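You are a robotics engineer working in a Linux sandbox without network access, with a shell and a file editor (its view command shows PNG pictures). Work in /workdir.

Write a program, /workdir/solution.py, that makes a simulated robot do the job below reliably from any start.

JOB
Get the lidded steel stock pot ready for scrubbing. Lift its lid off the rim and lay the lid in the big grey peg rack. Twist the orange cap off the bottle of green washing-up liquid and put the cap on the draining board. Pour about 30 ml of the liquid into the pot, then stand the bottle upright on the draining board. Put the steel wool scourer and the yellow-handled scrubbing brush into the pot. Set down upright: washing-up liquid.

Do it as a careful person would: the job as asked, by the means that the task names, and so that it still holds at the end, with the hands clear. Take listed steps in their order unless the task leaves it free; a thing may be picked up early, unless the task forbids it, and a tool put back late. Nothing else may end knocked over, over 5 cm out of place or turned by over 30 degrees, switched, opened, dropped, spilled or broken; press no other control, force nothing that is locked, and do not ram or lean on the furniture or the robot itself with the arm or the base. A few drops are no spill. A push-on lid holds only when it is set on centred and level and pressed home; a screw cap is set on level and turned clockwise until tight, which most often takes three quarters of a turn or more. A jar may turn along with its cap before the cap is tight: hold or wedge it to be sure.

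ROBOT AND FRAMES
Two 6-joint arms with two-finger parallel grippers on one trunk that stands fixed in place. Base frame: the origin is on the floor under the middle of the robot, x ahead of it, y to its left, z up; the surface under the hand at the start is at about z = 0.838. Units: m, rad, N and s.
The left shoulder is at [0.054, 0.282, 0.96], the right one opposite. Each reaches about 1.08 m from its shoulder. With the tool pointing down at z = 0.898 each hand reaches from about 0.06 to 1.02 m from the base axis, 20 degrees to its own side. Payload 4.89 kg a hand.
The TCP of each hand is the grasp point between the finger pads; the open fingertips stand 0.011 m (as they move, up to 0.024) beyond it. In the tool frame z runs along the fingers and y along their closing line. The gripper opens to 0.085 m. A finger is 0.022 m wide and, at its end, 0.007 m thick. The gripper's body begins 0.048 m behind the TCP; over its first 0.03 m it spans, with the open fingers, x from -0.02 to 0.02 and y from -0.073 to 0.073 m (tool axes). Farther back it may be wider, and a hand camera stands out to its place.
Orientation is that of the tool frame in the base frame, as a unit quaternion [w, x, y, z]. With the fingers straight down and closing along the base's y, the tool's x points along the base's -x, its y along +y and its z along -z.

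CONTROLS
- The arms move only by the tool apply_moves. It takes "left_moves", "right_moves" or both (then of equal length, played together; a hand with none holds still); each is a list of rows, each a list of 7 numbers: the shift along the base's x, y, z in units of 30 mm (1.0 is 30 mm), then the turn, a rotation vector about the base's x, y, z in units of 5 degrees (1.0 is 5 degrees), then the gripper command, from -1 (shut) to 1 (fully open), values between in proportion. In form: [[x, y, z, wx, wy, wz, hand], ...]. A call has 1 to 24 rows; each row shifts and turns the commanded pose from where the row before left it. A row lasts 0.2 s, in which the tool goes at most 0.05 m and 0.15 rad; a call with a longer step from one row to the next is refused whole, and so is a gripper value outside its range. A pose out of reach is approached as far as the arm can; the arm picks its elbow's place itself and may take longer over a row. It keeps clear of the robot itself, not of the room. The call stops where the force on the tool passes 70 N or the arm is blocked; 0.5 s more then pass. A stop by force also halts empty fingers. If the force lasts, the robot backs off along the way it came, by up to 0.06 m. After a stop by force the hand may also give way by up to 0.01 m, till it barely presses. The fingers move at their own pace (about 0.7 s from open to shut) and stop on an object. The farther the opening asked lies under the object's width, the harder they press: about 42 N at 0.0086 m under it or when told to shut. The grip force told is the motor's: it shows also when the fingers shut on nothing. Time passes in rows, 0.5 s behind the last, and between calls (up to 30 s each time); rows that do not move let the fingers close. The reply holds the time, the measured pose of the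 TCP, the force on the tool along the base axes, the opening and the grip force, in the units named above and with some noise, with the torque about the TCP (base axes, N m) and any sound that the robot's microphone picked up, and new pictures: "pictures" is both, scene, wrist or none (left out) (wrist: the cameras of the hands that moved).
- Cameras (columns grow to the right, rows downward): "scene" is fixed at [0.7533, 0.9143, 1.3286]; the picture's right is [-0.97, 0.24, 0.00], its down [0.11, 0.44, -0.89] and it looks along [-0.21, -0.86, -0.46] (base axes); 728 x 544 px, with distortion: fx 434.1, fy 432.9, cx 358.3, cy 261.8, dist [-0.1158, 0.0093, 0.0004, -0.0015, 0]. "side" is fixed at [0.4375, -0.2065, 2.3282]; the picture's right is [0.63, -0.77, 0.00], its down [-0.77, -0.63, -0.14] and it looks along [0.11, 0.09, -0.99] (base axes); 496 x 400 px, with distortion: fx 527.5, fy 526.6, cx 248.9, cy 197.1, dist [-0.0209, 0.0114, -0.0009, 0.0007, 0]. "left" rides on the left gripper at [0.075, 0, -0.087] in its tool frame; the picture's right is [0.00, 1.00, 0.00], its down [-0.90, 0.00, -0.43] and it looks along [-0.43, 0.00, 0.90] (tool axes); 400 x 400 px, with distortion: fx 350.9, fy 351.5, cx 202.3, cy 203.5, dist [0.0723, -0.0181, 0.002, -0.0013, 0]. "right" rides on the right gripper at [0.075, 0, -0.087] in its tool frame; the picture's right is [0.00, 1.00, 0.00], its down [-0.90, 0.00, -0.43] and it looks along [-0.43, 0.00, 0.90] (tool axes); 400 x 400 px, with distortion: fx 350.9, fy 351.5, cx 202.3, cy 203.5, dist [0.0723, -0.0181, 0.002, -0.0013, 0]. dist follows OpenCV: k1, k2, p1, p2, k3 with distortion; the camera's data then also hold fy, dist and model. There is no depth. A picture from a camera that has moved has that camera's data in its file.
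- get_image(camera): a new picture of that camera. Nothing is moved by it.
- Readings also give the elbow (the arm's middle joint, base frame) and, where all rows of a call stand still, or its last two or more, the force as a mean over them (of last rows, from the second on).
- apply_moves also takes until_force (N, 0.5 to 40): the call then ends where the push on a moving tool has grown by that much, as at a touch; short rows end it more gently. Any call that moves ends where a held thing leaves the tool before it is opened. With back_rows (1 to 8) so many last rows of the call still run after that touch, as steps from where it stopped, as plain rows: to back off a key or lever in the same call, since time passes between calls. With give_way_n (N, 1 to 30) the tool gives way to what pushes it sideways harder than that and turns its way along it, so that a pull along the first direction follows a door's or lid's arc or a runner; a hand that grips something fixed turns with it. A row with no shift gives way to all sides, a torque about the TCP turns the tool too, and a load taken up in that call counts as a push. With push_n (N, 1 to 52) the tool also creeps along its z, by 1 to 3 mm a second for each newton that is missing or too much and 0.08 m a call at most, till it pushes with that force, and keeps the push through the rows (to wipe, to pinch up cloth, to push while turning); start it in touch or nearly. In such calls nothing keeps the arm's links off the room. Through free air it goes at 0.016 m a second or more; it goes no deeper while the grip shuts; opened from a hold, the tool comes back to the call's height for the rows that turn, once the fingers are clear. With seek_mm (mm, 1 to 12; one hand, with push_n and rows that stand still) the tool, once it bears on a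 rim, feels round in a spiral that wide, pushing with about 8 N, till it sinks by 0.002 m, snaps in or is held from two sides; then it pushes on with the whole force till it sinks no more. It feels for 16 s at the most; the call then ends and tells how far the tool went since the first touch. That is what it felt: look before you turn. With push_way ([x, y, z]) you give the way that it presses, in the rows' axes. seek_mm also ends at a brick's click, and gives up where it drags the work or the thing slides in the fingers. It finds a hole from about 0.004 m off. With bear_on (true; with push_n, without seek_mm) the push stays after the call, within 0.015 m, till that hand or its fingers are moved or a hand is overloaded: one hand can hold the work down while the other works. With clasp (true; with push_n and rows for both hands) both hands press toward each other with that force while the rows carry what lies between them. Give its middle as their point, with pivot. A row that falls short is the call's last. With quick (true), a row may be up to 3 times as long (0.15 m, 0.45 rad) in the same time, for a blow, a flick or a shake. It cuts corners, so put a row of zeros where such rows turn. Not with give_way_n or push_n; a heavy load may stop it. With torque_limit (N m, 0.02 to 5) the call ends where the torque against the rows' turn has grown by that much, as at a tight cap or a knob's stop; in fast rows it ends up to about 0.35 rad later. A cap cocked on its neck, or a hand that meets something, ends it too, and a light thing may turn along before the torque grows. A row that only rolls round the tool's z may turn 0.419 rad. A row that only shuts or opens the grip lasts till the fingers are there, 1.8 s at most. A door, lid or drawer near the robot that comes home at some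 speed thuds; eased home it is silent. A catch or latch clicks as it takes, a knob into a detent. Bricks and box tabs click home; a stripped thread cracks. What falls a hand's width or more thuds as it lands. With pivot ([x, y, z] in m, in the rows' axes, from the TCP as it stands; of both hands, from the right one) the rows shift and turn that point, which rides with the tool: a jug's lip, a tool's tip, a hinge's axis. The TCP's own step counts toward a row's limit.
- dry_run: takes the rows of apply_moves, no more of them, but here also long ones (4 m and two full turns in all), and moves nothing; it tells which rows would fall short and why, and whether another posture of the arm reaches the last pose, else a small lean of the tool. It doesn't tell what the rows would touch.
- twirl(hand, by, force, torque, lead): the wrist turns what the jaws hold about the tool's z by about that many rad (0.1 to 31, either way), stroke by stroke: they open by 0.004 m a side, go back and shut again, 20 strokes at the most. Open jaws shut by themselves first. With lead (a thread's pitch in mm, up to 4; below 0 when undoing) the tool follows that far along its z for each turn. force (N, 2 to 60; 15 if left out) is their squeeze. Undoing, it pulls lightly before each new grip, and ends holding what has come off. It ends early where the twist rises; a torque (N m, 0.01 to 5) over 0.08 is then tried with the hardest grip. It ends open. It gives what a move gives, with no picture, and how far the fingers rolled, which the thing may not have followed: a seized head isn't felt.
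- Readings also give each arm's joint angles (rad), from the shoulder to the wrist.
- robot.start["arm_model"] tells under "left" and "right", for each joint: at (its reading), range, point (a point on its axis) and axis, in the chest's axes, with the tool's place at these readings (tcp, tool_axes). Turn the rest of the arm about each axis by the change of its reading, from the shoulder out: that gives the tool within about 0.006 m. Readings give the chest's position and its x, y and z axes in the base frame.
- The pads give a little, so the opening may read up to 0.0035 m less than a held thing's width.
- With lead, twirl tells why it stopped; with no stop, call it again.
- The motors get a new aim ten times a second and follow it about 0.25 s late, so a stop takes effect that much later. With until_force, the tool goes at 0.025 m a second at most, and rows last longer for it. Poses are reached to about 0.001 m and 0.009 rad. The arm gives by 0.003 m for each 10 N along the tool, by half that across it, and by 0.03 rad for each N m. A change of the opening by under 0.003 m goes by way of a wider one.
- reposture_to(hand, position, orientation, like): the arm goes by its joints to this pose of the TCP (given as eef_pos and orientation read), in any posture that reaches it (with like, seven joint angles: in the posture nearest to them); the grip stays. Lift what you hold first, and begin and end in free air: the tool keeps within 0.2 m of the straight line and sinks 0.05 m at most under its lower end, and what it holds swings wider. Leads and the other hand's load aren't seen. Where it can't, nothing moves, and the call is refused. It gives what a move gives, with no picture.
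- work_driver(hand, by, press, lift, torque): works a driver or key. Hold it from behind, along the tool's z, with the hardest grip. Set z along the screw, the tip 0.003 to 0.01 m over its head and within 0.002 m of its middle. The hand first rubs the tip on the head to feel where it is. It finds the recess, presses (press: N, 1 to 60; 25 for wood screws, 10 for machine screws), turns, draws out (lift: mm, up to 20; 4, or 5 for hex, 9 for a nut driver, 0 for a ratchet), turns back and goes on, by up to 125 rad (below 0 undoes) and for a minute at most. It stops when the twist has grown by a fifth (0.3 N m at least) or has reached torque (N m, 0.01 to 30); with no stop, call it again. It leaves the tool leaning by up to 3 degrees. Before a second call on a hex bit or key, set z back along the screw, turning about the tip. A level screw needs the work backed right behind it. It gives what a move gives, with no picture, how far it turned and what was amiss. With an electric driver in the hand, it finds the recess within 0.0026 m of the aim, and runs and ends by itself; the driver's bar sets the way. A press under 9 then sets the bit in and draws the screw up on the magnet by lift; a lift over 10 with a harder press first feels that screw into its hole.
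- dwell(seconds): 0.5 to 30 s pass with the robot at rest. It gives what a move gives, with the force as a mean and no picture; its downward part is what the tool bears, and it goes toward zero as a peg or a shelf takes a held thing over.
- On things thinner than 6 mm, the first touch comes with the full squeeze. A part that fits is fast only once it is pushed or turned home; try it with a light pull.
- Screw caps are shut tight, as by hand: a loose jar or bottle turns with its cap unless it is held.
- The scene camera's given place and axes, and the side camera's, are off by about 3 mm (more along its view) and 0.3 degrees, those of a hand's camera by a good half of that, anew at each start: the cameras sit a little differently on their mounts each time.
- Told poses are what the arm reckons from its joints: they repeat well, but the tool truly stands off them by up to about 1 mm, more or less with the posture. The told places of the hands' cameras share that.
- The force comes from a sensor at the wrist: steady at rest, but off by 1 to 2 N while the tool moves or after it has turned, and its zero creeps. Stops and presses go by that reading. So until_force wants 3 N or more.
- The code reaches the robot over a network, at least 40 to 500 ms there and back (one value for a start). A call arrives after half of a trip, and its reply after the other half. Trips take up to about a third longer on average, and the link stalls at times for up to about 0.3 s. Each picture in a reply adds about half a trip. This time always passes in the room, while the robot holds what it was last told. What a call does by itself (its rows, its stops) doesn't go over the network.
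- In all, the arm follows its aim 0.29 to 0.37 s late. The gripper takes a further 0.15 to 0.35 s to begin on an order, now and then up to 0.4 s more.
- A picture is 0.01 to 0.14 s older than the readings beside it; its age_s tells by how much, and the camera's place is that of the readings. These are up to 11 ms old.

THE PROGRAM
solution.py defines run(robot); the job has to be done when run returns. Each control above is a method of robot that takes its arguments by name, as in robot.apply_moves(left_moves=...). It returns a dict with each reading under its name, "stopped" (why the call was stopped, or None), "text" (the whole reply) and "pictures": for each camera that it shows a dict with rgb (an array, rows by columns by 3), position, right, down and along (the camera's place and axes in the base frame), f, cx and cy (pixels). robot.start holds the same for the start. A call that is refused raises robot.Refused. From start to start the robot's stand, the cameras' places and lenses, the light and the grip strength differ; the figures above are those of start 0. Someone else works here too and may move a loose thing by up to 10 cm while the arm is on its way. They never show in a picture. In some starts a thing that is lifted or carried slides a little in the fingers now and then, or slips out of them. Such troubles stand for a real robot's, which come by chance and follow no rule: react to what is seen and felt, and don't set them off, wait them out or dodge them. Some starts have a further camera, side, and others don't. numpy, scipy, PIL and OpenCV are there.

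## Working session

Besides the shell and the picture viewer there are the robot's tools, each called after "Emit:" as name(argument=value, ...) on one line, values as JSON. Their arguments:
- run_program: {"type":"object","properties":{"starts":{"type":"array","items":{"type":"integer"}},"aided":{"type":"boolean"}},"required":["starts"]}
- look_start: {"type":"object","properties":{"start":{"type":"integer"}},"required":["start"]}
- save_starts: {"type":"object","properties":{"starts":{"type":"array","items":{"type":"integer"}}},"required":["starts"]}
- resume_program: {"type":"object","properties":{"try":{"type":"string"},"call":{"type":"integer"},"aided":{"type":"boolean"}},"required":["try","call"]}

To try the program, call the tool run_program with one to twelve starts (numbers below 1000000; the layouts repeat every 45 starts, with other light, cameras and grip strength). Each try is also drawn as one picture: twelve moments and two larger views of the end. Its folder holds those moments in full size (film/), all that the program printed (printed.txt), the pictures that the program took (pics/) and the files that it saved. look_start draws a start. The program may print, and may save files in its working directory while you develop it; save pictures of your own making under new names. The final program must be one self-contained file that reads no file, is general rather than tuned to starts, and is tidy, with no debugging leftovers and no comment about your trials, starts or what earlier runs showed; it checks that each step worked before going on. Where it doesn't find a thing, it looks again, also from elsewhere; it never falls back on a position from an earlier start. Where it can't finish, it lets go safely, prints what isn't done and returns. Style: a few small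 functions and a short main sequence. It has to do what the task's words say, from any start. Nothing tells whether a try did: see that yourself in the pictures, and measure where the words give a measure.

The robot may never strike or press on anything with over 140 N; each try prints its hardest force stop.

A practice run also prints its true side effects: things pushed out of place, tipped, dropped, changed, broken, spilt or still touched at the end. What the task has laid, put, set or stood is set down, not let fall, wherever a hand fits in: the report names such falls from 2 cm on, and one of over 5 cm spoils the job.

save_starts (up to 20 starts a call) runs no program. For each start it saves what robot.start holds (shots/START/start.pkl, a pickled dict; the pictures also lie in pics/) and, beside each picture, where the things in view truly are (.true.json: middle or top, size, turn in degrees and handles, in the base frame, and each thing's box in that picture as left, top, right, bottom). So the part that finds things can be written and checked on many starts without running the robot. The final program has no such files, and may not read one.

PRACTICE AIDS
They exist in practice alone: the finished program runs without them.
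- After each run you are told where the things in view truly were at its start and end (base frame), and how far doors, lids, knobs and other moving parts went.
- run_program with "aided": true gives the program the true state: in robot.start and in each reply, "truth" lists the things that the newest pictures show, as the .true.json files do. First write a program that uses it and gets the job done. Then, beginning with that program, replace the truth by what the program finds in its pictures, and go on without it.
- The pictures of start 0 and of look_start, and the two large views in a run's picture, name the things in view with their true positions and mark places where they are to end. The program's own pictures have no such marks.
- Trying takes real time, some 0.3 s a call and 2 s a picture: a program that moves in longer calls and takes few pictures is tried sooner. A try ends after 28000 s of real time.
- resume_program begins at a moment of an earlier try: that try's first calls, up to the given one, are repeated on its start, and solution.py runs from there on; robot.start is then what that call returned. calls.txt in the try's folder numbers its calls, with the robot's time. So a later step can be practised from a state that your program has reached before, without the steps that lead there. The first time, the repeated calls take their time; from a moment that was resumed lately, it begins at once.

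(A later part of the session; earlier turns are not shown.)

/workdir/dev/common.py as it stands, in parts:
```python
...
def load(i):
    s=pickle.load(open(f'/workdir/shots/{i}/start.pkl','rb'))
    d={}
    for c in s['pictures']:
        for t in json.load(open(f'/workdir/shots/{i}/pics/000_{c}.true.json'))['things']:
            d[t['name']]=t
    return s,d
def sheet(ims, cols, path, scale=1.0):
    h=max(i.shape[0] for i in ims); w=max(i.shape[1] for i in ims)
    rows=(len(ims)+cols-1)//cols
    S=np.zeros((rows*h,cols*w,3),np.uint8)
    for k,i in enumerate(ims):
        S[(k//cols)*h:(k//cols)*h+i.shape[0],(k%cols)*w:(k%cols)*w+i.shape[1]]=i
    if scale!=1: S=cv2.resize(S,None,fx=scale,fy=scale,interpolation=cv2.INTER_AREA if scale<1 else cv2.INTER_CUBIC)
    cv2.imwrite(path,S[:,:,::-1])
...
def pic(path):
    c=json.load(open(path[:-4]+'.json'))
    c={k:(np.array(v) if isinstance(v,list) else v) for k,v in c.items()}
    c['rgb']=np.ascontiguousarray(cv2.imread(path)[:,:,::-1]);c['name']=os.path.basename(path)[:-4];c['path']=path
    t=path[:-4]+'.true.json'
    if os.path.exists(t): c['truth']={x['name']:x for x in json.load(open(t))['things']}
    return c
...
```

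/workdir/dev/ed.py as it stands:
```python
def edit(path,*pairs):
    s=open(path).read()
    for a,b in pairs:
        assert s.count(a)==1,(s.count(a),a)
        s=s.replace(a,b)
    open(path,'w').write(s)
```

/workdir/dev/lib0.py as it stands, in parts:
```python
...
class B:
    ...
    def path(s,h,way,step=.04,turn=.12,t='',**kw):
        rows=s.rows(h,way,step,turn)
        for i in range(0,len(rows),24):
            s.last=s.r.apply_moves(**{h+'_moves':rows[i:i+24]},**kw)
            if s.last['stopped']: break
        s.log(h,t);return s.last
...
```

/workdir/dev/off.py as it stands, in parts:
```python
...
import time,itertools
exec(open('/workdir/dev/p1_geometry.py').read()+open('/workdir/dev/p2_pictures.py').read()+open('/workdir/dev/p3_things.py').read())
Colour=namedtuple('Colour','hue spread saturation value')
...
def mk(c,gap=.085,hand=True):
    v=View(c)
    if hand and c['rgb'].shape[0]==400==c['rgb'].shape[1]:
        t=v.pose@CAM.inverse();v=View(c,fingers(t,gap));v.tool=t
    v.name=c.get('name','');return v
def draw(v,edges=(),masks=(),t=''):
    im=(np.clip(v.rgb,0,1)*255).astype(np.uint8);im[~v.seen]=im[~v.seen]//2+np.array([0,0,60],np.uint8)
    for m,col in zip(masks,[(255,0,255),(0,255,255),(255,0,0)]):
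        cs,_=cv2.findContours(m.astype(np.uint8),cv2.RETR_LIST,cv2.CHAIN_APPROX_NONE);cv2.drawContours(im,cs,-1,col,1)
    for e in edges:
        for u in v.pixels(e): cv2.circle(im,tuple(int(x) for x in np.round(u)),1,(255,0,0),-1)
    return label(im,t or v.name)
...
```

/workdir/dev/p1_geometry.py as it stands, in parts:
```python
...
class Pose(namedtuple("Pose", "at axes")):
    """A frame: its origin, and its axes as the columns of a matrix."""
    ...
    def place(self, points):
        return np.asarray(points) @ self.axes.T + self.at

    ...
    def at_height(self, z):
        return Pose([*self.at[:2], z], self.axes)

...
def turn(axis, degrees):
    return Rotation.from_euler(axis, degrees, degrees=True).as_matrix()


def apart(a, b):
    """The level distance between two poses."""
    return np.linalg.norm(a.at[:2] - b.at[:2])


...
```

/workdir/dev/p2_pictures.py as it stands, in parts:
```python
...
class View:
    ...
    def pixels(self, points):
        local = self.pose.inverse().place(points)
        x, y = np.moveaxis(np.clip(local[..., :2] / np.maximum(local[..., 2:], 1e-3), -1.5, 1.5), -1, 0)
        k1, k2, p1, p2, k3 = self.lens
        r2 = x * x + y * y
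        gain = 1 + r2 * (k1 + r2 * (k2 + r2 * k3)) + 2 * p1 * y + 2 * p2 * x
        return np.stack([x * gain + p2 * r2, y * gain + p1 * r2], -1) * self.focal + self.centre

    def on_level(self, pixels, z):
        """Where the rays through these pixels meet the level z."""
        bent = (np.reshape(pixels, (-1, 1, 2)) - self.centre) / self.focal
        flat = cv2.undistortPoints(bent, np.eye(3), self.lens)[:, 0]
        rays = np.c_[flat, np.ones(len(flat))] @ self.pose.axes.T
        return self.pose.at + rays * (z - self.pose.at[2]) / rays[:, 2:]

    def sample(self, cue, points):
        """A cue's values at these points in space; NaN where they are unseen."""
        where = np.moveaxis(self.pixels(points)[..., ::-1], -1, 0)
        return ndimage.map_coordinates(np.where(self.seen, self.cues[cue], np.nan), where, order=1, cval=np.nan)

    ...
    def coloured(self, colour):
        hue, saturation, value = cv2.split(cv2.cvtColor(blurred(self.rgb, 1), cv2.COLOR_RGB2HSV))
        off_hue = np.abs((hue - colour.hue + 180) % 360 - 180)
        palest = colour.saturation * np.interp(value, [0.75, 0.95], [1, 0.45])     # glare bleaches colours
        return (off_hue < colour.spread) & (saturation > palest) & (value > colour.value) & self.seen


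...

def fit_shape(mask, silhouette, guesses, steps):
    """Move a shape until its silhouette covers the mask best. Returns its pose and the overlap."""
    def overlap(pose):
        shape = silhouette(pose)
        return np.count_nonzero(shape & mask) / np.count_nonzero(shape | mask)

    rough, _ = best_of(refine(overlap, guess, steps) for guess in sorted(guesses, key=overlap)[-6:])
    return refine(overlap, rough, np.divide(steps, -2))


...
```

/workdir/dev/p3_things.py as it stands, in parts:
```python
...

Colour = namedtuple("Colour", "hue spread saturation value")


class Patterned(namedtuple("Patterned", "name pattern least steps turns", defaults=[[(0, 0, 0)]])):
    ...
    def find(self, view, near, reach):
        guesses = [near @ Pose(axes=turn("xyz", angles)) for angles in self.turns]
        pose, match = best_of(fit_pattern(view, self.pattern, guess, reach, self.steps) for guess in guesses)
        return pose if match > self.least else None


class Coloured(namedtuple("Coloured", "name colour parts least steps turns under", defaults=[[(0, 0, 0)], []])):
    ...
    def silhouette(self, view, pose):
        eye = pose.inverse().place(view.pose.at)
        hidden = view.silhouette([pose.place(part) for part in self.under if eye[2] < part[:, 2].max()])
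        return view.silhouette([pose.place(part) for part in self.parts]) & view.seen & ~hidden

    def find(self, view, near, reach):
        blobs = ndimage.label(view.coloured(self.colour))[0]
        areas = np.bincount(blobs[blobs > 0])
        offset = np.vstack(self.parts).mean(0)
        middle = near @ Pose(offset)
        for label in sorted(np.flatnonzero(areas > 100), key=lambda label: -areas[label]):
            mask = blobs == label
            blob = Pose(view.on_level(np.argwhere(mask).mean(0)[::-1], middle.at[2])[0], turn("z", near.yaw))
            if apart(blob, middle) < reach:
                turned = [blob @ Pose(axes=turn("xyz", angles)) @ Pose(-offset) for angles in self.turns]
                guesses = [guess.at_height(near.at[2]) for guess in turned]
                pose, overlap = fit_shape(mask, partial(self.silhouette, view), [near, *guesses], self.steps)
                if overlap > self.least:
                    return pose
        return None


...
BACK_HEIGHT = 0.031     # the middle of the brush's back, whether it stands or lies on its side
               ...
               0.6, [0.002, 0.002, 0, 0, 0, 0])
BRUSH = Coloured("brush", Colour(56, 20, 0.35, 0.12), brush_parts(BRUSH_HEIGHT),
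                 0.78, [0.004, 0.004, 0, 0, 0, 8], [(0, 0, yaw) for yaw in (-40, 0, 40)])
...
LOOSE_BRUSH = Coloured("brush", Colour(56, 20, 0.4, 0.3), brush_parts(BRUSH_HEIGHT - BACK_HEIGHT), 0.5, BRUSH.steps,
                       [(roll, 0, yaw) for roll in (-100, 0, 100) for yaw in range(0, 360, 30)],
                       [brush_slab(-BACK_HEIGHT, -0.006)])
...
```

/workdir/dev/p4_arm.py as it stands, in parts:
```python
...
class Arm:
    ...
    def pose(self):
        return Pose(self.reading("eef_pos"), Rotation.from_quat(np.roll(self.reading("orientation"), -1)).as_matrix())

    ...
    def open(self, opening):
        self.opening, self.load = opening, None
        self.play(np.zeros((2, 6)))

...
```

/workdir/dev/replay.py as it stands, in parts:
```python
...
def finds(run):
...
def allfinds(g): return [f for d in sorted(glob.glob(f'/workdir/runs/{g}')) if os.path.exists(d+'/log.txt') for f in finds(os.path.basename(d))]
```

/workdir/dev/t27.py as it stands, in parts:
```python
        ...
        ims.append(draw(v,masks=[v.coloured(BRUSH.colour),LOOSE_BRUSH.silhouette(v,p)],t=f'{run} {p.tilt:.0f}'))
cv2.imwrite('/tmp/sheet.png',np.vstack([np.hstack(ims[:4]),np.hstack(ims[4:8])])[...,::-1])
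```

```bash
cd /workdir/dev; cat replay.py; cat > t28.py <<'E'
from replay import *
ims=[]
for run in ('024_start3','024_start8','024_start4','024_start12','024_start14','024_start9','024_start5'):
  k=0
  for f in finds(run):
    if 'brush' in f['name']:
        c,yaw,tilt=f['W']['scrubbing brush']
        pc=f['W'].get('stock pot',f['W'].get('steel stock pot',[[0,0,0]]))[0]
        if c[2]>.8 or np.hypot(c[0]-pc[0],c[1]-pc[1])<.11: continue
        print(run,f['n'],c,yaw,tilt,f['file'][-20:])
E
python t28.py | head -80
```

```text
"""pairs each FIND log line with its picture, and refits offline"""
from off import *
import re,sys
def finds(run):
    d=f'/workdir/runs/{run}';pics=[p for p in sorted(glob.glob(d+'/pics/*.png')) if '/000_' not in p]
    L=open(d+'/log.txt').read().split('\n');moves={int(m[1]) for l in L if (m:=re.match(r'\[(\d+) [\d.]+\] (mv|dwell|twirl)',l))}
    last=max(int(m[1]) for l in L if (m:=re.match(r'\[(\d+) ',l)))
    idx=dict(zip([n for n in range(1,last+1) if n not in moves],pics));gap={'l':.085,'r':.085};W={}
    for l in L:
        if m:=re.match(r'\[\d+ [\d.]+\] \w+ (\w) .* gap ([\d.-]+)',l): gap[m[1]]=float(m[2])
        if m:=re.match(r'\[(\d+) ([\d.]+)\]\s+TRUE (.*) \[(.*)\] (\S+) (\S+)',l): W[m[3]]=(np.array(eval(m[4])),float(m[5]),float(m[6]))
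        if m:=re.match(r'\[(\d+) [\d.]+\] FIND (.*) (ok|MISS) (\S+) \[(.*)\] yaw (\S+) tilt (\S+)',l):
            f=idx[int(m[1])];cam=f.split('_')[-1][0]
            yield dict(n=int(m[1]),name=m[2],ok=m[3]=='ok',m=float(m[4]),pose=Pose(np.array(m[5].split(),float),turn('z',float(m[6]))),tilt=float(m[7]),file=f,cam=cam,gap=gap.get(cam,0),W=dict(W),run=run)
def allfinds(g): return [f for d in sorted(glob.glob(f'/workdir/runs/{g}')) if os.path.exists(d+'/log.txt') for f in finds(os.path.basename(d))]
024_start3 117 [0.519 0.171 0.574] -22.0 106.0 t3/pics/146_left.png
024_start3 121 [0.519 0.171 0.574] -22.0 106.0 t3/pics/150_left.png
024_start3 142 [0.518 0.169 0.574] -25.0 106.0 t3/pics/174_left.png
024_start3 145 [0.518 0.169 0.574] -25.0 106.0 t3/pics/178_left.png
024_start3 148 [0.518 0.169 0.574] -25.0 106.0 t3/pics/181_left.png
024_start3 150 [0.518 0.169 0.574] -25.0 106.0 t3/pics/183_left.png
024_start3 152 [0.518 0.169 0.574] -25.0 106.0 t3/pics/185_left.png
024_start3 154 [0.518 0.169 0.574] -25.0 106.0 t3/pics/187_left.png
024_start3 182 [0.512 0.161 0.574] -30.0 106.0 t3/pics/219_left.png
024_start3 186 [0.512 0.161 0.574] -30.0 106.0 t3/pics/223_left.png
024_start3 190 [0.512 0.161 0.574] -30.0 106.0 t3/pics/227_left.png
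024_start3 194 [0.512 0.161 0.574] -30.0 106.0 t3/pics/232_left.png
024_start3 202 [0.512 0.161 0.574] -30.0 106.0 t3/pics/240_left.png
024_start3 206 [0.512 0.161 0.574] -30.0 106.0 t3/pics/245_left.png
024_start3 227 [0.509 0.157 0.574] -33.0 105.0 t3/pics/268_left.png
024_start3 230 [0.509 0.157 0.574] -33.0 105.0 t3/pics/271_left.png
024_start3 233 [0.509 0.157 0.574] -33.0 105.0 t3/pics/274_left.png
024_start3 235 [0.509 0.157 0.574] -33.0 105.0 t3/pics/276_left.png
024_start3 237 [0.509 0.157 0.574] -33.0 105.0 t3/pics/278_left.png
024_start3 239 [0.509 0.157 0.574] -33.0 105.0 t3/pics/281_left.png
024_start3 267 [0.502 0.154 0.575] -32.0 100.0 t3/pics/311_left.png
024_start3 270 [0.502 0.154 0.575] -32.0 100.0 t3/pics/314_left.png
024_start3 272 [0.502 0.154 0.575] -32.0 100.0 t3/pics/316_left.png
024_start3 274 [0.502 0.154 0.575] -32.0 100.0 t3/pics/318_left.png
024_start3 276 [0.502 0.154 0.575] -32.0 100.0 t3/pics/320_left.png
024_start3 285 [0.502 0.154 0.575] -32.0 100.0 t3/pics/330_left.png
024_start3 289 [0.502 0.154 0.575] -32.0 100.0 t3/pics/334_left.png
024_start3 310 [0.498 0.154 0.576] -31.0 97.0 t3/pics/357_left.png
024_start3 313 [0.498 0.154 0.576] -31.0 97.0 t3/pics/360_left.png
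024_start3 316 [0.498 0.154 0.576] -31.0 97.0 t3/pics/363_left.png
024_start3 318 [0.498 0.154 0.576] -31.0 97.0 t3/pics/365_left.png
024_start3 320 [0.498 0.154 0.576] -31.0 97.0 t3/pics/367_left.png
024_start3 322 [0.498 0.154 0.576] -31.0 97.0 t3/pics/369_left.png
024_start3 350 [0.494 0.155 0.577] -33.0 92.0 t3/pics/399_left.png
024_start3 354 [0.494 0.155 0.577] -33.0 92.0 t3/pics/403_left.png
024_start3 358 [0.494 0.155 0.577] -33.0 92.0 t3/pics/407_left.png
024_start3 362 [0.494 0.155 0.577] -33.0 92.0 t3/pics/411_left.png
024_start3 370 [0.494 0.155 0.577] -33.0 92.0 t3/pics/420_left.png
024_start3 374 [0.494 0.155 0.577] -33.0 92.0 t3/pics/424_left.png
024_start3 395 [0.494 0.156 0.577] -33.0 90.0 t3/pics/446_left.png
024_start3 399 [0.494 0.156 0.577] -33.0 90.0 t3/pics/450_left.png
024_start3 402 [0.494 0.156 0.577] -33.0 90.0 t3/pics/454_left.png
024_start3 405 [0.494 0.156 0.577] -33.0 90.0 t3/pics/457_left.png
024_start3 407 [0.525 0.198 0.574] 7.0 104.0 t3/pics/459_left.png
024_start3 409 [0.525 0.197 0.574] 6.0 106.0 t3/pics/461_left.png
024_start3 411 [0.525 0.197 0.574] 6.0 106.0 t3/pics/463_left.png
024_start3 439 [0.497 0.154 0.576] -29.0 93.0 t3/pics/492_left.png
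024_start3 443 [0.497 0.154 0.576] -29.0 93.0 t3/pics/496_left.png
024_start3 447 [0.497 0.154 0.576] -29.0 93.0 t3/pics/501_left.png
024_start3 451 [0.497 0.154 0.576] -29.0 93.0 t3/pics/505_left.png
024_start3 459 [0.497 0.154 0.576] -29.0 93.0 t3/pics/513_left.png
024_start3 463 [0.497 0.154 0.576] -29.0 93.0 t3/pics/517_left.png
024_start3 484 [0.497 0.154 0.576] -29.0 93.0 t3/pics/539_left.png
024_start3 487 [0.497 0.154 0.576] -29.0 93.0 t3/pics/542_left.png
024_start3 489 [0.497 0.154 0.576] -29.0 93.0 t3/pics/544_left.png
024_start3 491 [0.497 0.154 0.576] -29.0 93.0 t3/pics/546_left.png
024_start3 494 [0.497 0.154 0.576] -29.0 93.0 t3/pics/549_left.png
024_start3 496 [0.497 0.154 0.576] -29.0 93.0 t3/pics/551_left.png
024_start3 498 [0.534 0.178 0.579] -36.0 84.0 t3/pics/554_left.png
024_start3 500 [0.528 0.169 0.574] -37.0 106.0 t3/pics/556_left.png
024_start3 528 [0.507 0.15  0.576] -22.0 93.0 t3/pics/585_left.png
024_start3 532 [0.507 0.15  0.576] -22.0 93.0 t3/pics/589_left.png
024_start3 536 [0.507 0.15  0.576] -22.0 93.0 t3/pics/593_left.png
024_start3 540 [0.507 0.15  0.576] -22.0 93.0 t3/pics/597_left.png
024_start3 548 [0.507 0.15  0.576] -22.0 93.0 t3/pics/605_left.png
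024_start3 552 [0.507 0.15  0.576] -22.0 93.0 t3/pics/610_left.png
024_start3 573 [0.506 0.15  0.577] -23.0 91.0 t3/pics/631_left.png
024_start3 576 [0.506 0.15  0.577] -23.0 91.0 t3/pics/635_left.png
024_start3 578 [0.506 0.15  0.577] -23.0 91.0 t3/pics/637_left.png
024_start3 580 [0.506 0.15  0.577] -23.0 91.0 t3/pics/639_left.png
024_start3 582 [0.506 0.15  0.577] -23.0 91.0 t3/pics/641_left.png
024_start8 118 [0.587 0.211 0.574] 179.0 106.0 t8/pics/146_left.png
024_start8 122 [0.587 0.211 0.574] 179.0 106.0 t8/pics/150_left.png
024_start8 143 [0.587 0.204 0.574] 178.0 106.0 t8/pics/174_left.png
024_start8 146 [0.587 0.204 0.574] 178.0 106.0 t8/pics/178_left.png
024_start8 149 [0.587 0.204 0.574] 178.0 106.0 t8/pics/181_left.png
024_start8 178 [0.584 0.197 0.575] 178.0 114.0 t8/pics/213_left.png
024_start8 182 [0.584 0.197 0.575] 178.0 114.0 t8/pics/218_left.png
024_start8 186 [0.584 0.197 0.575] 178.0 114.0 t8/pics/222_left.png
024_start8 190 [0.584 0.197 0.575] 178.0 114.0 t8/pics/226_left.pngTraceback (most recent call last):
  File "/workdir/dev/t28.py", line 10, in <module>
    print(run,f['n'],c,yaw,tilt,f['file'][-20:])
    ~~~~~^^^^^^^^^^^^^^^^^^^^^^^^^^^^^^^^^^^^^^^
BrokenPipeError: [Errno 32] Broken pipe
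```

```bash
cd /workdir/dev; cat > t28.py <<'E'
from replay import *
ims=[]
for run,ns in (('024_start3',(117,142,145,148,407)),('024_start8',(143,146,149))):
  for f in finds(run):
    if f['n'] in ns and 'brush' in f['name']:
        c,yaw,tilt=f['W']['scrubbing brush'];z=.548;v=mk(pic(f['file']),f['gap']);near=Pose([c[0],c[1],z+BACK_HEIGHT])
        p=LOOSE_BRUSH._replace(least=.1).find(v,near,.25)
        if p is None: ims.append(draw(v));continue
        m=v.coloured(LOOSE_BRUSH.colour);s=LOOSE_BRUSH.silhouette(v,p)
        ims.append(draw(v,masks=[m,s],t=f'{run[4:]} {f["n"]} t{p.tilt:.0f} y{p.yaw:.0f}/{yaw:.0f}'))
cv2.imwrite('/tmp/sheet.png',np.vstack([np.hstack(ims[:4]),np.hstack(ims[4:8])])[...,::-1])
E
python t28.py
```

```text
(no output)
```

View /tmp/sheet.png

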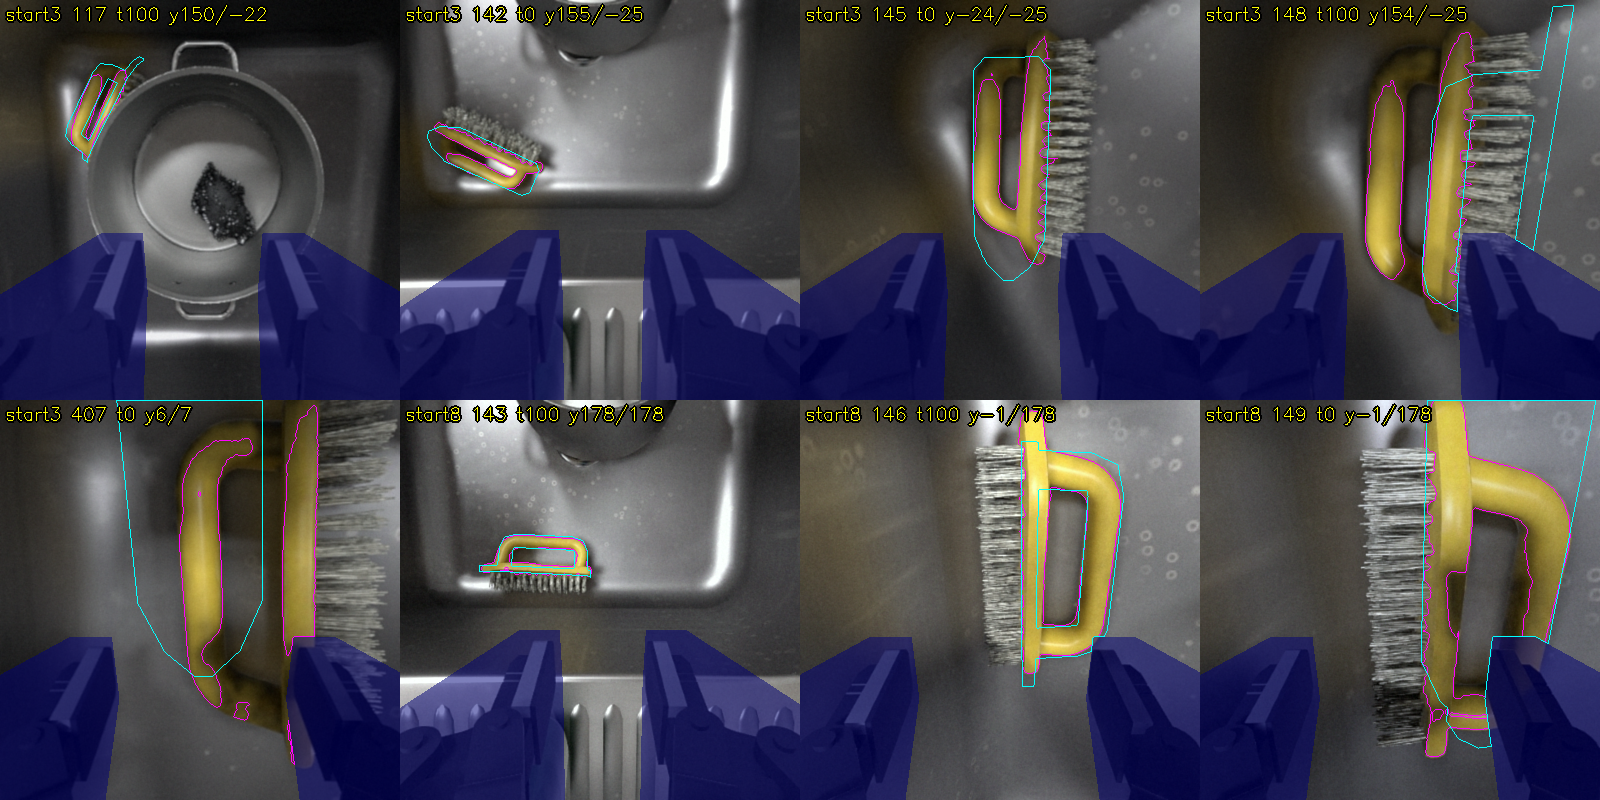

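```bash
cd /workdir/dev; cat t26.py; nproc; cat > t29.py <<'E'
from replay import *
import pickle
out=[]
for g in ('012_*','013_*','021_*','024_*','02[0]_*','019_*','018_*'):
  seen=[]
  for f in allfinds(g):
    if 'brush' in f['name'] and 'scrubbing brush' in f['W'] and f['cam'] in 'lr':
        c,yaw,tilt=f['W']['scrubbing brush']
        pot=[k for k in f['W'] if 'pot' in k and 'lid' not in k][0];pc=f['W'][pot][0]
        if c[2]<.8 and np.hypot(c[0]-pc[0],c[1]-pc[1])<.11: continue
        where='sink' if c[2]<.6 else 'board' if .85<c[2]<.9 else 'rack' if .92<c[2]<.99 and c[1]<0 else None
        if not where or f['gap']<.03: continue
        cam=pic(f['file']);v=mk(cam,f['gap']);u=v.pixels(c)
        if not (40<u[0]<360 and 30<u[1]<330): continue
        key=np.r_[c*100,yaw/10,tilt/10,v.pose.at*40,hash(f['run'])%1000*10]
        if any(np.abs(key-k).max()<1 for k in seen): continue
        seen.append(key);f['where']=where;f['d']=np.linalg.norm(v.pose.at-c);out.append({k:f[k] for k in('run','n','file','gap','where','d')}|dict(c=c,yaw=yaw,tilt=tilt))
pickle.dump(out,open('/tmp/br.pkl','wb'))
from collections import Counter
print(Counter((f['where'],f['tilt']>45,f['d']>.2,f['d']>.3) for f in out))
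E
python t29.py
```

```text
from replay import *
import collections
F=[f for f in allfinds('01[2345]*')+allfinds('021*') if 'brush' in f['name']]
seen=set();rows=[]
for f in F:
    if f['file'] in seen or 'scrubbing brush' not in f['W'] or f['m']<0: continue
    seen.add(f['file']);c,yaw,tilt=f['W']['scrubbing brush']
    z=.84 if c[2]<.9 and c[2]>.8 and c[1]>-.05 else .925 if c[2]>.87 else .56
    if f['cam']=='r' and z==.925 and tilt<30: continue
    if f['cam']=='r' and abs(f['pose'].at[2]-z)>.001: continue
    rows.append((f,z))
print(len(rows))
def one(a):
    f,z=a;c,yaw,tilt=f['W']['scrubbing brush'];v=mk(pic(f['file']),f['gap']);near=Pose([c[0]+.03,c[1]-.03,z+BACK_HEIGHT])
    t=time.process_time();p=LOOSE_BRUSH._replace(least=.1).find(v,near,.25);t=time.process_time()-t
    if p is None: return f"{f['run']} {f['n']} none"
    m=v.coloured(BRUSH.colour);s=LOOSE_BRUSH.silhouette(v,p)
    lab=ndimage.label(m)[0];m=lab==np.bincount(lab[s&m]).argmax()
    e=(p.place([.0105,0,.011])-c)*1e3
    return f"{z} {f['cam']} {f['run']} {f['n']} m {(s&m).sum()/(s|m).sum():.2f} e {e.round()} yaw {(p.yaw-yaw+180)%360-180:.0f} tilt {p.tilt:.0f}/{tilt:.0f} cpu {t:.1f}"
from multiprocessing import Pool
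open('/tmp/t26.txt','w').write('\n'.join(sorted(Pool(8).map(one,rows))))
2
Counter({('board', False, np.True_, np.False_): 51, ('sink', True, np.True_, np.True_): 40, ('rack', True, np.True_, np.True_): 39, ('rack', False, np.True_, np.True_): 32, ('rack', False, np.True_, np.False_): 32, ('rack', False, np.False_, np.False_): 32, ('board', False, np.False_, np.False_): 21, ('sink', True, np.False_, np.False_): 8, ('board', True, np.True_, np.True_): 6, ('sink', True, np.True_, np.False_): 6, ('sink', False, np.True_, np.True_): 3, ('rack', True, np.True_, np.False_): 1})
```

```bash
cd /workdir/dev; cat > t30.py <<'E'
from replay import *
import pickle,sys
F=pickle.load(open('/tmp/br.pkl','rb'))
import random;random.seed(1)
from collections import defaultdict
G=defaultdict(list)
for f in F: G[(f['where'],f['tilt']>45,int(f['d']>.2)+int(f['d']>.3))].append(f)
S=[f for k,l in G.items() for f in random.sample(l,min(len(l),3 if k[:2]==('rack',False) else 8))]
def find(self,view,near,reach,faint=None,merge=0,w=1):
    sure=view.coloured(self.colour);may=view.coloured(faint)|sure if faint else sure
    blobs=ndimage.label(may)[0]*sure
    areas=np.bincount(blobs[blobs>0]);offset=np.vstack(self.parts).mean(0);middle=near@Pose(offset)
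    for label in sorted(np.flatnonzero(areas>100),key=lambda l:-areas[l]):
        mask=blobs==label
        blob=Pose(view.on_level(np.argwhere(mask).mean(0)[::-1],middle.at[2])[0],turn('z',near.yaw))
        if apart(blob,middle)<reach:
            turned=[blob@Pose(axes=turn('xyz',a))@Pose(-offset) for a in self.turns]
            guesses=[g.at_height(near.at[2]) for g in turned]
            care=mask|~may
            return fit_shape(mask,lambda p:self.silhouette(view,p)&care,[near,*guesses],self.steps)
    return None,0
V={'A':(LOOSE_BRUSH,{}),
 'B':(LOOSE_BRUSH,dict(faint=Colour(56,20,.35,.12))),
 'C':(LOOSE_BRUSH,dict(faint=Colour(52,22,.55,.08))),
 'D':(LOOSE_BRUSH._replace(colour=Colour(52,22,.55,.1)),{}),
}
def one(a):
    k,f=a;T,kw=V[k];c=f['c'];z={'sink':.548,'board':.84,'rack':.925}[f['where']];v=mk(pic(f['file']),f['gap']);near=Pose([c[0]+.03,c[1]-.03,z+BACK_HEIGHT])
    p,m=find(T,v,near,.25,**kw)
    if p is None: return k,f,None
    e=np.linalg.norm((p.place([.0105,0,.011])-c)[:2])*1e3;ey=abs((p.yaw-f['yaw']+90)%180-90)
    return k,f,(m,e,ey,(p.tilt>45)==(f['tilt']>45),p)
if __name__=='__main__':
  from multiprocessing import Pool
  R=Pool(2).map(one,[(k,f) for k in sys.argv[1] for f in S]);pickle.dump([(k,f,r and (*r[:4],r[4].at,r[4].axes)) for k,f,r in R],open('/tmp/t30.pkl','wb'))
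  T=defaultdict(list)
  for k,f,r in R: T[(f['where'],bool(f['tilt']>45),int(f['d']>.2)+int(f['d']>.3),k)].append(r)
  for k in sorted(T): print(k,' '.join('--' if r is None else f"{r[0]*100:.0f}/{r[1]:.0f}{'' if r[3] and r[2]<12 else 'X'}" for r in T[k]))
E
time python t30.py ABCD
```

```text
('board', False, 0, 'A') 91/3 92/1 92/3 93/1 92/1 90/3 91/2 89/3
('board', False, 0, 'B') 93/2 93/1 94/3 93/2 94/1 93/3 93/2 91/4
('board', False, 0, 'C') 91/3 92/1 92/3 93/1 92/1 91/3 91/2 89/3
('board', False, 0, 'D') 83/7 82/3 85/6 85/3 82/2 82/6 81/5 78/8
('board', False, 1, 'A') 92/3 97/2 85/3 93/2 97/1 97/4 95/1 92/1
('board', False, 1, 'B') 93/2 97/2 88/3 94/2 97/1 97/5 96/1 93/1
('board', False, 1, 'C') 92/3 97/2 85/3 93/2 97/1 97/5 96/1 92/1
('board', False, 1, 'D') 90/3 97/3 56/10 90/2 97/2 97/4 89/2 91/2
('board', True, 2, 'A') 60/9X 61/11X -- -- 53/11X 61/13X
('board', True, 2, 'B') 64/8X 66/11X -- -- 55/10X 65/13X
('board', True, 2, 'C') 60/10X 62/11X -- -- 53/11X 62/13X
('board', True, 2, 'D') 49/10X 51/17X -- -- 45/20 52/15X
('rack', False, 0, 'A') 84/1 94/4 94/3
('rack', False, 0, 'B') 94/2 96/4 96/3
('rack', False, 0, 'C') 92/1 95/4 94/3
('rack', False, 0, 'D') 91/1 86/5 82/4
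('rack', False, 1, 'A') 94/6 94/1 94/1
('rack', False, 1, 'B') 95/6 95/0 96/1
('rack', False, 1, 'C') 94/6 95/1 94/1
('rack', False, 1, 'D') 88/6 90/2 88/4
('rack', False, 2, 'A') 95/1 95/2 95/1
('rack', False, 2, 'B') 95/1 96/3 96/1
('rack', False, 2, 'C') 95/1 95/2 95/1
('rack', False, 2, 'D') 95/2 93/3 94/2
('rack', True, 1, 'A') 79/18
('rack', True, 1, 'B') 77/17
('rack', True, 1, 'C') 79/18
('rack', True, 1, 'D') 76/18
('rack', True, 2, 'A') 64/10 68/10 44/4 47/52X 48/8X 66/25 66/15X 45/4
('rack', True, 2, 'B') 67/10 69/11 48/4 55/53X 49/8X 69/10 70/14X 49/3
('rack', True, 2, 'C') 65/9 68/10 44/4 47/52X 48/8X 68/9 68/15X 45/4
('rack', True, 2, 'D') 64/9 66/11 27/11 -- 42/6X 67/24 61/17X 33/10
('sink', False, 2, 'A') -- -- --
('sink', False, 2, 'B') -- -- --
('sink', False, 2, 'C') -- -- --
('sink', False, 2, 'D') -- -- --
('sink', True, 0, 'A') 28/34X 46/21X 45/57 55/5 54/35 38/53X 41/26X 38/41X
('sink', True, 0, 'B') 80/6 50/22X 72/28 50/30X 67/31 70/29 66/15X 68/22X
('sink', True, 0, 'C') 80/5 49/21X 64/26 51/30 62/31 65/28 61/10X 64/23X
('sink', True, 0, 'D') 67/16 45/24X 53/24X 67/3 54/30 57/22X 65/22X 59/23X
('sink', True, 1, 'A') 78/5 52/22X 51/24 55/23 55/19X 53/20X
('sink', True, 1, 'B') 79/5 66/22X 77/27 69/28 68/22X 73/21X
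('sink', True, 1, 'C') 78/5 63/29 70/28 69/27 63/13X 65/13X
('sink', True, 1, 'D') 75/5 58/23X 58/24X 57/26X 60/18 61/19X
('sink', True, 2, 'A') 55/16X 48/24X 51/28 35/20 43/26 47/36X 49/41X 46/11
('sink', True, 2, 'B') 56/16X 75/17X 73/29 40/21 62/26 73/16X 58/60X 65/17
('sink', True, 2, 'C') 55/16X 69/16X 66/24 38/21 53/26 65/15X 50/41X 60/17
('sink', True, 2, 'D') 62/7 66/18X 47/28X 30/86X 55/4 62/17X 63/10 51/33X
real	1m1.193s
user	1m55.698s
sys	0m1.943s
```

```bash
cd /workdir/dev; cat > t31.py <<'E'
from t30 import *
import t30
ims=[]
faint=Colour(56,20,.35,.12)
for f in [f for f in S if f['tilt']>45 and f['where']!='rack']:
    c=f['c'];z={'sink':.548,'board':.84,'rack':.925}[f['where']];v=mk(pic(f['file']),f['gap']);near=Pose([c[0]+.03,c[1]-.03,z+BACK_HEIGHT])
    out=[]
    for roll in (-105,0,105):
        T=LOOSE_BRUSH._replace(turns=[(roll,0,y) for y in range(0,360,20)])
        p,m=find(T,v,near,.25,faint=faint)
        if p: out.append((m,roll,p,np.linalg.norm((p.place([.0105,0,.011])-c)[:2])*1e3,(p.yaw-f['yaw']+180)%360-180))
    print(f['where'],f['run'],f['n'],f"{f['d']:.2f} t{f['tilt']}",' | '.join(f"{m:.2f} t{p.tilt:.0f} e{e:.0f} y{y:.0f}" for m,r,p,e,y in out))
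    if out:
        p=max(out,key=lambda o:o[0])[2];ims.append(cv2.resize(draw(v,masks=[v.coloured(LOOSE_BRUSH.colour),LOOSE_BRUSH.silhouette(v,p),v.coloured(faint)],t=f"{f['run']} {f['n']}"),(300,300),interpolation=cv2.INTER_AREA))
ims=ims[::1][:24]
cv2.imwrite('/tmp/sheet.png',np.vstack([np.hstack(ims[i:i+6]) for i in range(0,24,6)])[...,::-1])
E
time python t31.py
```

```text
sink 024_start8 186 0.62 t114.0 0.53 t105 e16 y-179 | 0.56 t0 e16 y19 | 0.56 t105 e9 y2
sink 012_start2 167 0.55 t106.0 0.80 t105 e5 y1 | 0.75 t0 e19 y-178 | 0.77 t105 e16 y-178
sink 024_start3 399 0.56 t90.0 0.69 t105 e26 y-2 | 0.63 t0 e19 y179 | 0.71 t105 e30 y178
sink 024_start3 194 0.67 t106.0 0.43 t105 e16 y-1 | 0.35 t0 e43 y-11 | 0.43 t105 e17 y178
sink 024_start3 536 0.61 t93.0 0.74 t105 e16 y180 | 0.51 t0 e16 y-178 | 0.77 t105 e6 y-1
sink 012_start2 171 0.57 t106.0 0.78 t105 e4 y1 | 0.73 t0 e16 y-176 | 0.78 t105 e17 y-179
sink 024_start8 178 0.63 t114.0 0.46 t105 e13 y-179 | 0.58 t0 e60 y-112 | 0.48 t105 e10 y1
sink 024_start3 202 0.54 t106.0 0.71 t105 e17 y177 | 0.53 t0 e35 y171 | 0.69 t105 e4 y-3
board 021_start3 128 0.44 t94.0 0.46 t105 e34 y-166 | 0.64 t0 e9 y-0 | 0.47 t105 e39 y14
board 021_start3 134 0.48 t94.0 0.48 t105 e43 y-177 | 0.66 t0 e10 y-8 | 0.47 t105 e25 y-19
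board 021_start3 161 0.71 t94.0 
board 021_start3 153 0.77 t94.0 
board 021_start3 130 0.50 t94.0 0.47 t105 e20 y177 | 0.55 t0 e10 y-5 | 0.47 t105 e18 y-6
board 021_start3 132 0.44 t94.0 0.53 t105 e31 y179 | 0.65 t0 e13 y-0 | 0.55 t105 e31 y-1
sink 024_start8 146 0.23 t106.0 0.82 t105 e17 y-180 | 0.59 t0 e23 y-179 | 0.85 t105 e5 y1
sink 024_start3 313 0.26 t97.0 0.64 t0 e15 y2 | 0.66 t0 e23 y-180 | 0.64 t0 e15 y2
sink 024_start3 402 0.22 t90.0 0.73 t105 e25 y-1 | 0.63 t0 e23 y179 | 0.74 t105 e28 y180
sink 024_start3 576 0.22 t91.0 0.63 t105 e23 y-1 | 0.56 t0 e23 y179 | 0.64 t105 e28 y178
sink 024_start3 145 0.26 t106.0 0.74 t105 e15 y180 | 0.68 t0 e22 y180 | 0.76 t105 e5 y-1
sink 024_start3 230 0.26 t105.0 0.73 t0 e14 y2 | 0.73 t0 e21 y178 | 0.73 t0 e14 y2
sink 024_start3 407 0.16 t104.0 0.87 t105 e15 y180 | 0.61 t0 e24 y-2 | 0.86 t105 e5 y-0
sink 024_start8 149 0.16 t106.0 0.46 t105 e48 y0 | 0.50 t0 e21 y-178 | 0.84 t105 e5 y1
sink 024_start3 405 0.16 t90.0 0.67 t105 e12 y171 | 0.52 t0 e16 y-4 | 0.67 t105 e11 y-8
sink 024_start3 500 0.16 t106.0 0.82 t105 e18 y179 | 0.50 t0 e31 y-1 | 0.89 t105 e2 y-1
sink 024_start3 498 0.16 t84.0 0.67 t105 e31 y-1 | 0.60 t0 e12 y2 | 0.63 t105 e36 y180
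sink 024_start3 316 0.19 t97.0 0.68 t105 e25 y-1 | 0.66 t0 e19 y2 | 0.69 t105 e28 y180
sink 024_start3 148 0.19 t106.0 0.77 t105 e16 y179 | 0.66 t0 e21 y1 | 0.78 t105 e5 y-1
sink 024_start3 233 0.19 t105.0 0.75 t105 e14 y178 | 0.68 t0 e22 y2 | 0.75 t105 e7 y-2
real	0m32.656s
user	0m32.777s
sys	0m0.141s
```

View /tmp/sheet.png

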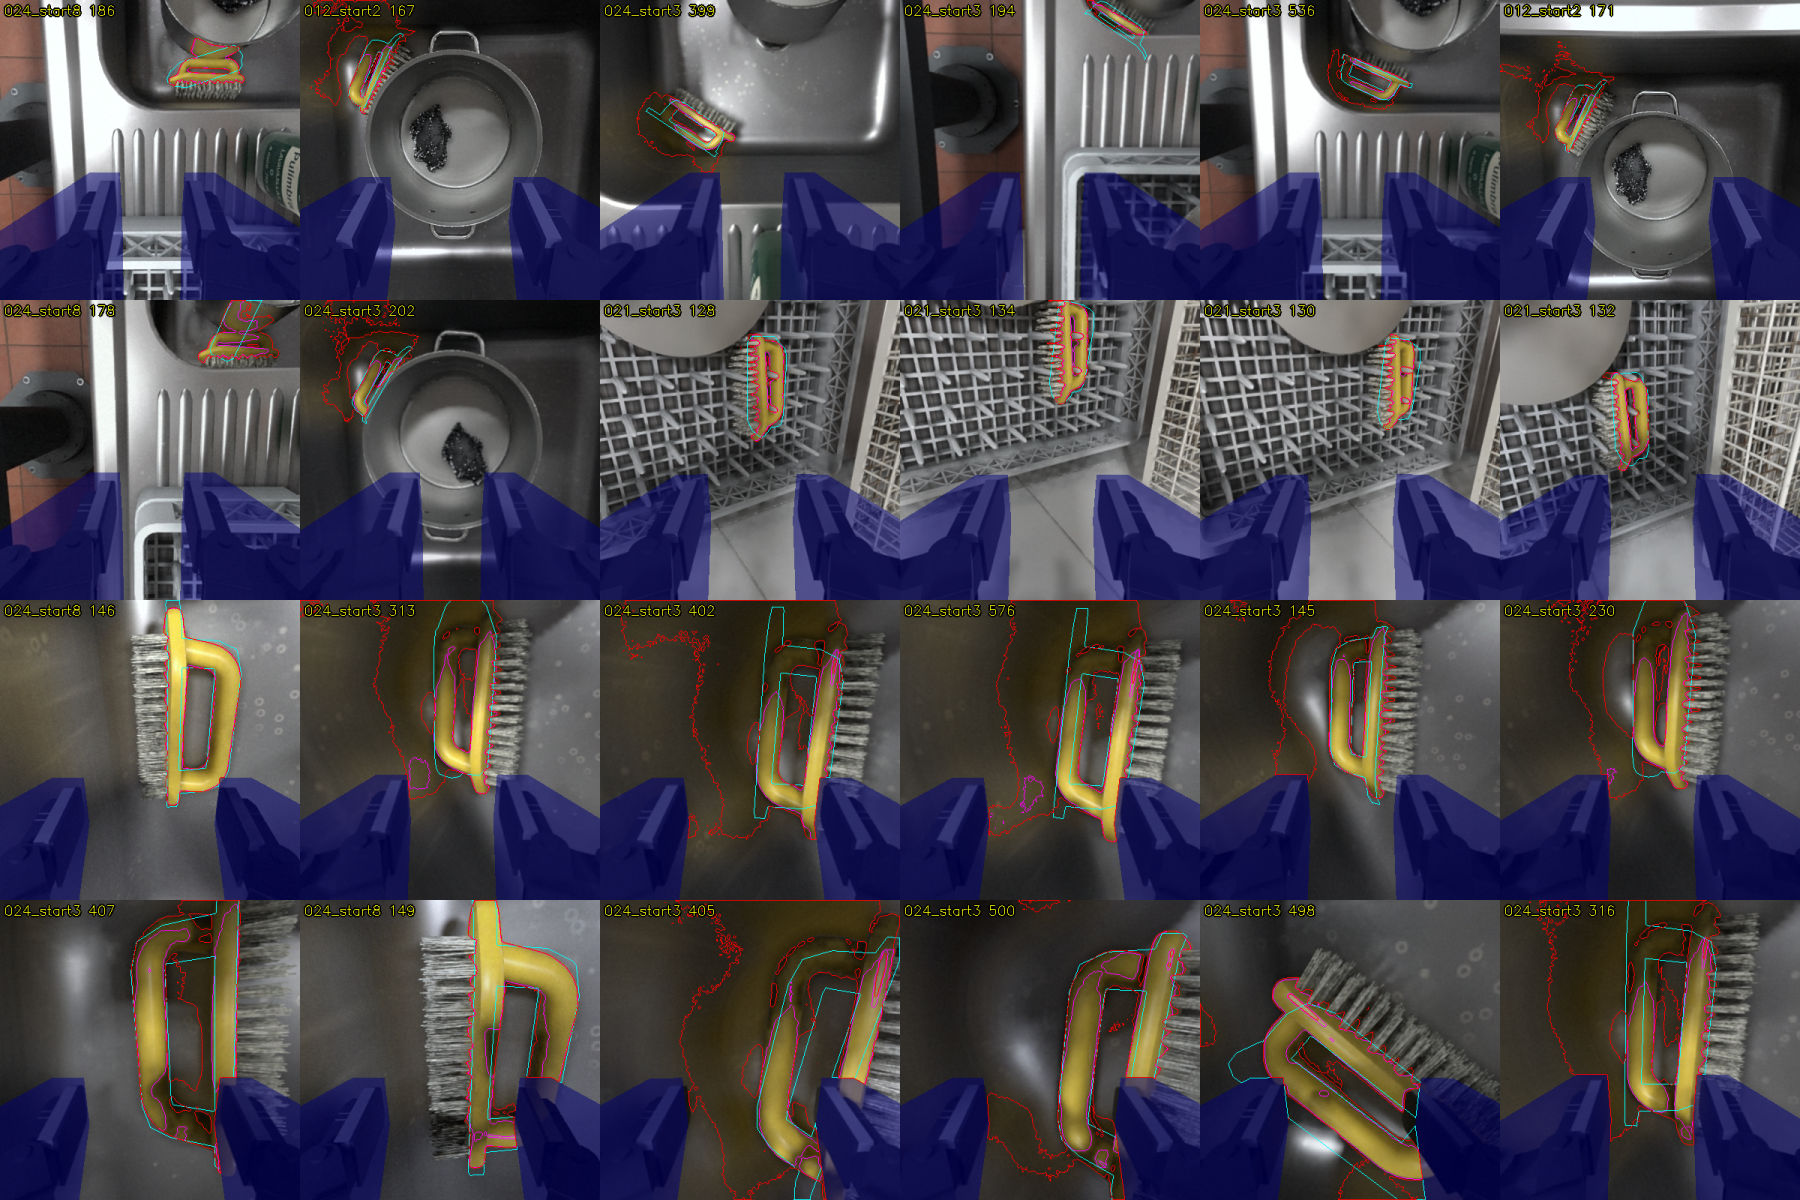

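```bash
cd /workdir/dev; cat > /tmp/e.py <<'E'
import sys;sys.path.insert(0,'/workdir/dev')
from ed import edit
edit('/workdir/dev/p2_pictures.py',
("""def fit_shape(mask, silhouette, guesses, steps):
    \"\"\"Move a shape until its silhouette covers the mask best. Returns its pose and the overlap.\"\"\"
    def overlap(pose):
        shape = silhouette(pose)
""","""def fit_shape(mask, doubtful, silhouette, guesses, steps):
    \"\"\"Move a shape until it covers the mask best, doubtful pixels aside. Returns its pose and the overlap.\"\"\"
    def overlap(pose):
        shape = silhouette(pose) & ~doubtful
"""),
("for guess in sorted(guesses, key=overlap)[-6:])","for guess in guesses)"))
edit('/workdir/dev/p3_things.py',
("""        blobs = ndimage.label(view.coloured(self.colour))[0]
""","""        lit, dim = view.coloured(self.colour), view.coloured(self.colour._replace(value=DIMMEST))
        blobs = ndimage.label(dim)[0] * lit     # what is only dimly coloured may be a reflection
"""),
("fit_shape(mask, partial(self.silhouette, view), [near, *guesses], self.steps)","fit_shape(mask, dim & ~lit, partial(self.silhouette, view), guesses, self.steps)"),
("guesses = [guess.at_height(near.at[2]) for guess in turned]","guesses = [near, *(guess.at_height(near.at[2]) for guess in turned)]"),
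("""Colour = namedtuple("Colour", "hue spread saturation value")
""","""Colour = namedtuple("Colour", "hue spread saturation value")
DIMMEST = 0.12          # below this value a hue is mere noise
"""),
("Colour(56, 20, 0.35, 0.12)","Colour(56, 20, 0.35, DIMMEST)"),
("for roll in (-100, 0, 100) for yaw in range(0, 360, 30)","for roll in (-105, -88, 0, 88, 105) for yaw in range(0, 360, 45)"))
E
python /tmp/e.py
cat > t32.py <<'E'
from t30 import *
import off
_fs=off.fit_shape;last=[]
def fs(*a): r=_fs(*a);last.append(r);return r
off.fit_shape=fs
V={'A':LOOSE_BRUSH,'B':LOOSE_BRUSH._replace(turns=[(r,0,y) for r in(-105,0,105) for y in range(0,360,30)]),'C':LOOSE_BRUSH._replace(turns=[(r,0,y) for r in(-105,-88,0,88,105) for y in range(0,360,30)])}
def one(a):
    k,f=a;T=V[k];c=f['c'];z={'sink':.548,'board':.84,'rack':.925}[f['where']];v=mk(pic(f['file']),f['gap']);near=Pose([c[0]+.03,c[1]-.03,z+BACK_HEIGHT])
    t=time.process_time();p=T._replace(least=.1).find(v,near,.25);t=time.process_time()-t
    if p is None: return k,f,None
    e=np.linalg.norm((p.place([.0105,0,.011])-c)[:2])*1e3;ey=abs((p.yaw-f['yaw']+90)%180-90)
    return k,f,(last[-1][1],e,ey,(p.tilt>45)==(f['tilt']>45),t)
if __name__=='__main__':
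  from multiprocessing import Pool
  R=Pool(2).map(one,[(k,f) for k in sys.argv[1] for f in S])
  T=defaultdict(list)
  for k,f,r in R: T[(f['where'],bool(f['tilt']>45),int(f['d']>.2)+int(f['d']>.3),k)].append(r)
  for k in sorted(T): print(k,' '.join('--' if r is None else f"{r[0]*100:.0f}/{r[1]:.0f}{'' if r[3] and r[2]<12 else 'X'}" for r in T[k]))
  print({k:np.mean([r[4] for kk,f,r in R if r and kk==k]) for k in sys.argv[1]})
E
time python t32.py ABC
```

```text
('board', False, 0, 'A') 91/2 92/1 92/3 93/2 92/2 91/3 91/2 89/3
('board', False, 0, 'B') 91/2 92/1 92/3 93/1 92/1 91/3 91/2 89/3
('board', False, 0, 'C') 91/2 92/1 92/3 93/1 92/1 91/3 91/2 89/3
('board', False, 1, 'A') 93/3 97/2 85/3 93/2 97/1 97/5 95/1 92/2
('board', False, 1, 'B') 93/3 97/2 85/3 93/2 97/1 97/4 95/1 92/2
('board', False, 1, 'C') 93/3 97/2 85/3 93/2 97/1 97/4 95/1 92/2
('board', True, 2, 'A') 70/6 70/4 -- -- 69/5 76/8
('board', True, 2, 'B') 61/10X 63/11X -- -- 54/12X 63/13X
('board', True, 2, 'C') 70/5 71/4 -- -- 69/5 75/8
('rack', False, 0, 'A') 94/1 95/4 94/3
('rack', False, 0, 'B') 94/1 95/4 94/3
('rack', False, 0, 'C') 94/1 95/4 94/3
('rack', False, 1, 'A') 94/6 95/1 95/2
('rack', False, 1, 'B') 94/6 95/1 95/1
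('rack', False, 1, 'C') 94/6 95/1 95/1
('rack', False, 2, 'A') 95/1 95/2 95/1
('rack', False, 2, 'B') 95/1 95/3 95/1
('rack', False, 2, 'C') 95/1 95/3 95/1
('rack', True, 1, 'A') 85/20
('rack', True, 1, 'B') 65/15
('rack', True, 1, 'C') 85/19
('rack', True, 2, 'A') 67/9 67/12 65/20 48/40X 61/14X 67/10 68/5 63/16
('rack', True, 2, 'B') 67/9 68/12 44/7 51/60X 61/16X 67/9 68/5 46/3
('rack', True, 2, 'C') 67/9 68/12 65/20 51/60X 61/16X 67/9 68/5 63/17
('sink', False, 2, 'A') -- -- --
('sink', False, 2, 'B') -- -- --
('sink', False, 2, 'C') -- -- --
('sink', True, 0, 'A') 85/16 69/4 80/5 87/2 76/4 74/1 78/5 74/7
('sink', True, 0, 'B') 85/16 83/5 64/11 87/2 65/31 67/29 78/5 74/6
('sink', True, 0, 'C') 85/16 83/5 80/5 87/2 76/4 74/1 78/5 74/6
('sink', True, 1, 'A') 84/5 69/30 83/5 78/3 76/5 71/6
('sink', True, 1, 'B') 84/5 62/23X 72/28 62/28 76/5 71/6
('sink', True, 1, 'C') 84/5 69/30 83/5 78/3 76/5 71/6
('sink', True, 2, 'A') 55/16X 80/4 83/5 41/49 84/4 78/5 54/64X 70/17
('sink', True, 2, 'B') 55/9 80/4 69/30 41/19 74/6 78/4 53/55X 70/17
('sink', True, 2, 'C') 55/9 80/4 83/4 41/19 84/4 78/4 53/55X 70/17
{'A': np.float64(2.5965598263166667), 'B': np.float64(2.327300544933334), 'C': np.float64(3.5115195966833364)}
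real	4m31.244s
user	8m41.484s
sys	0m0.756s
```

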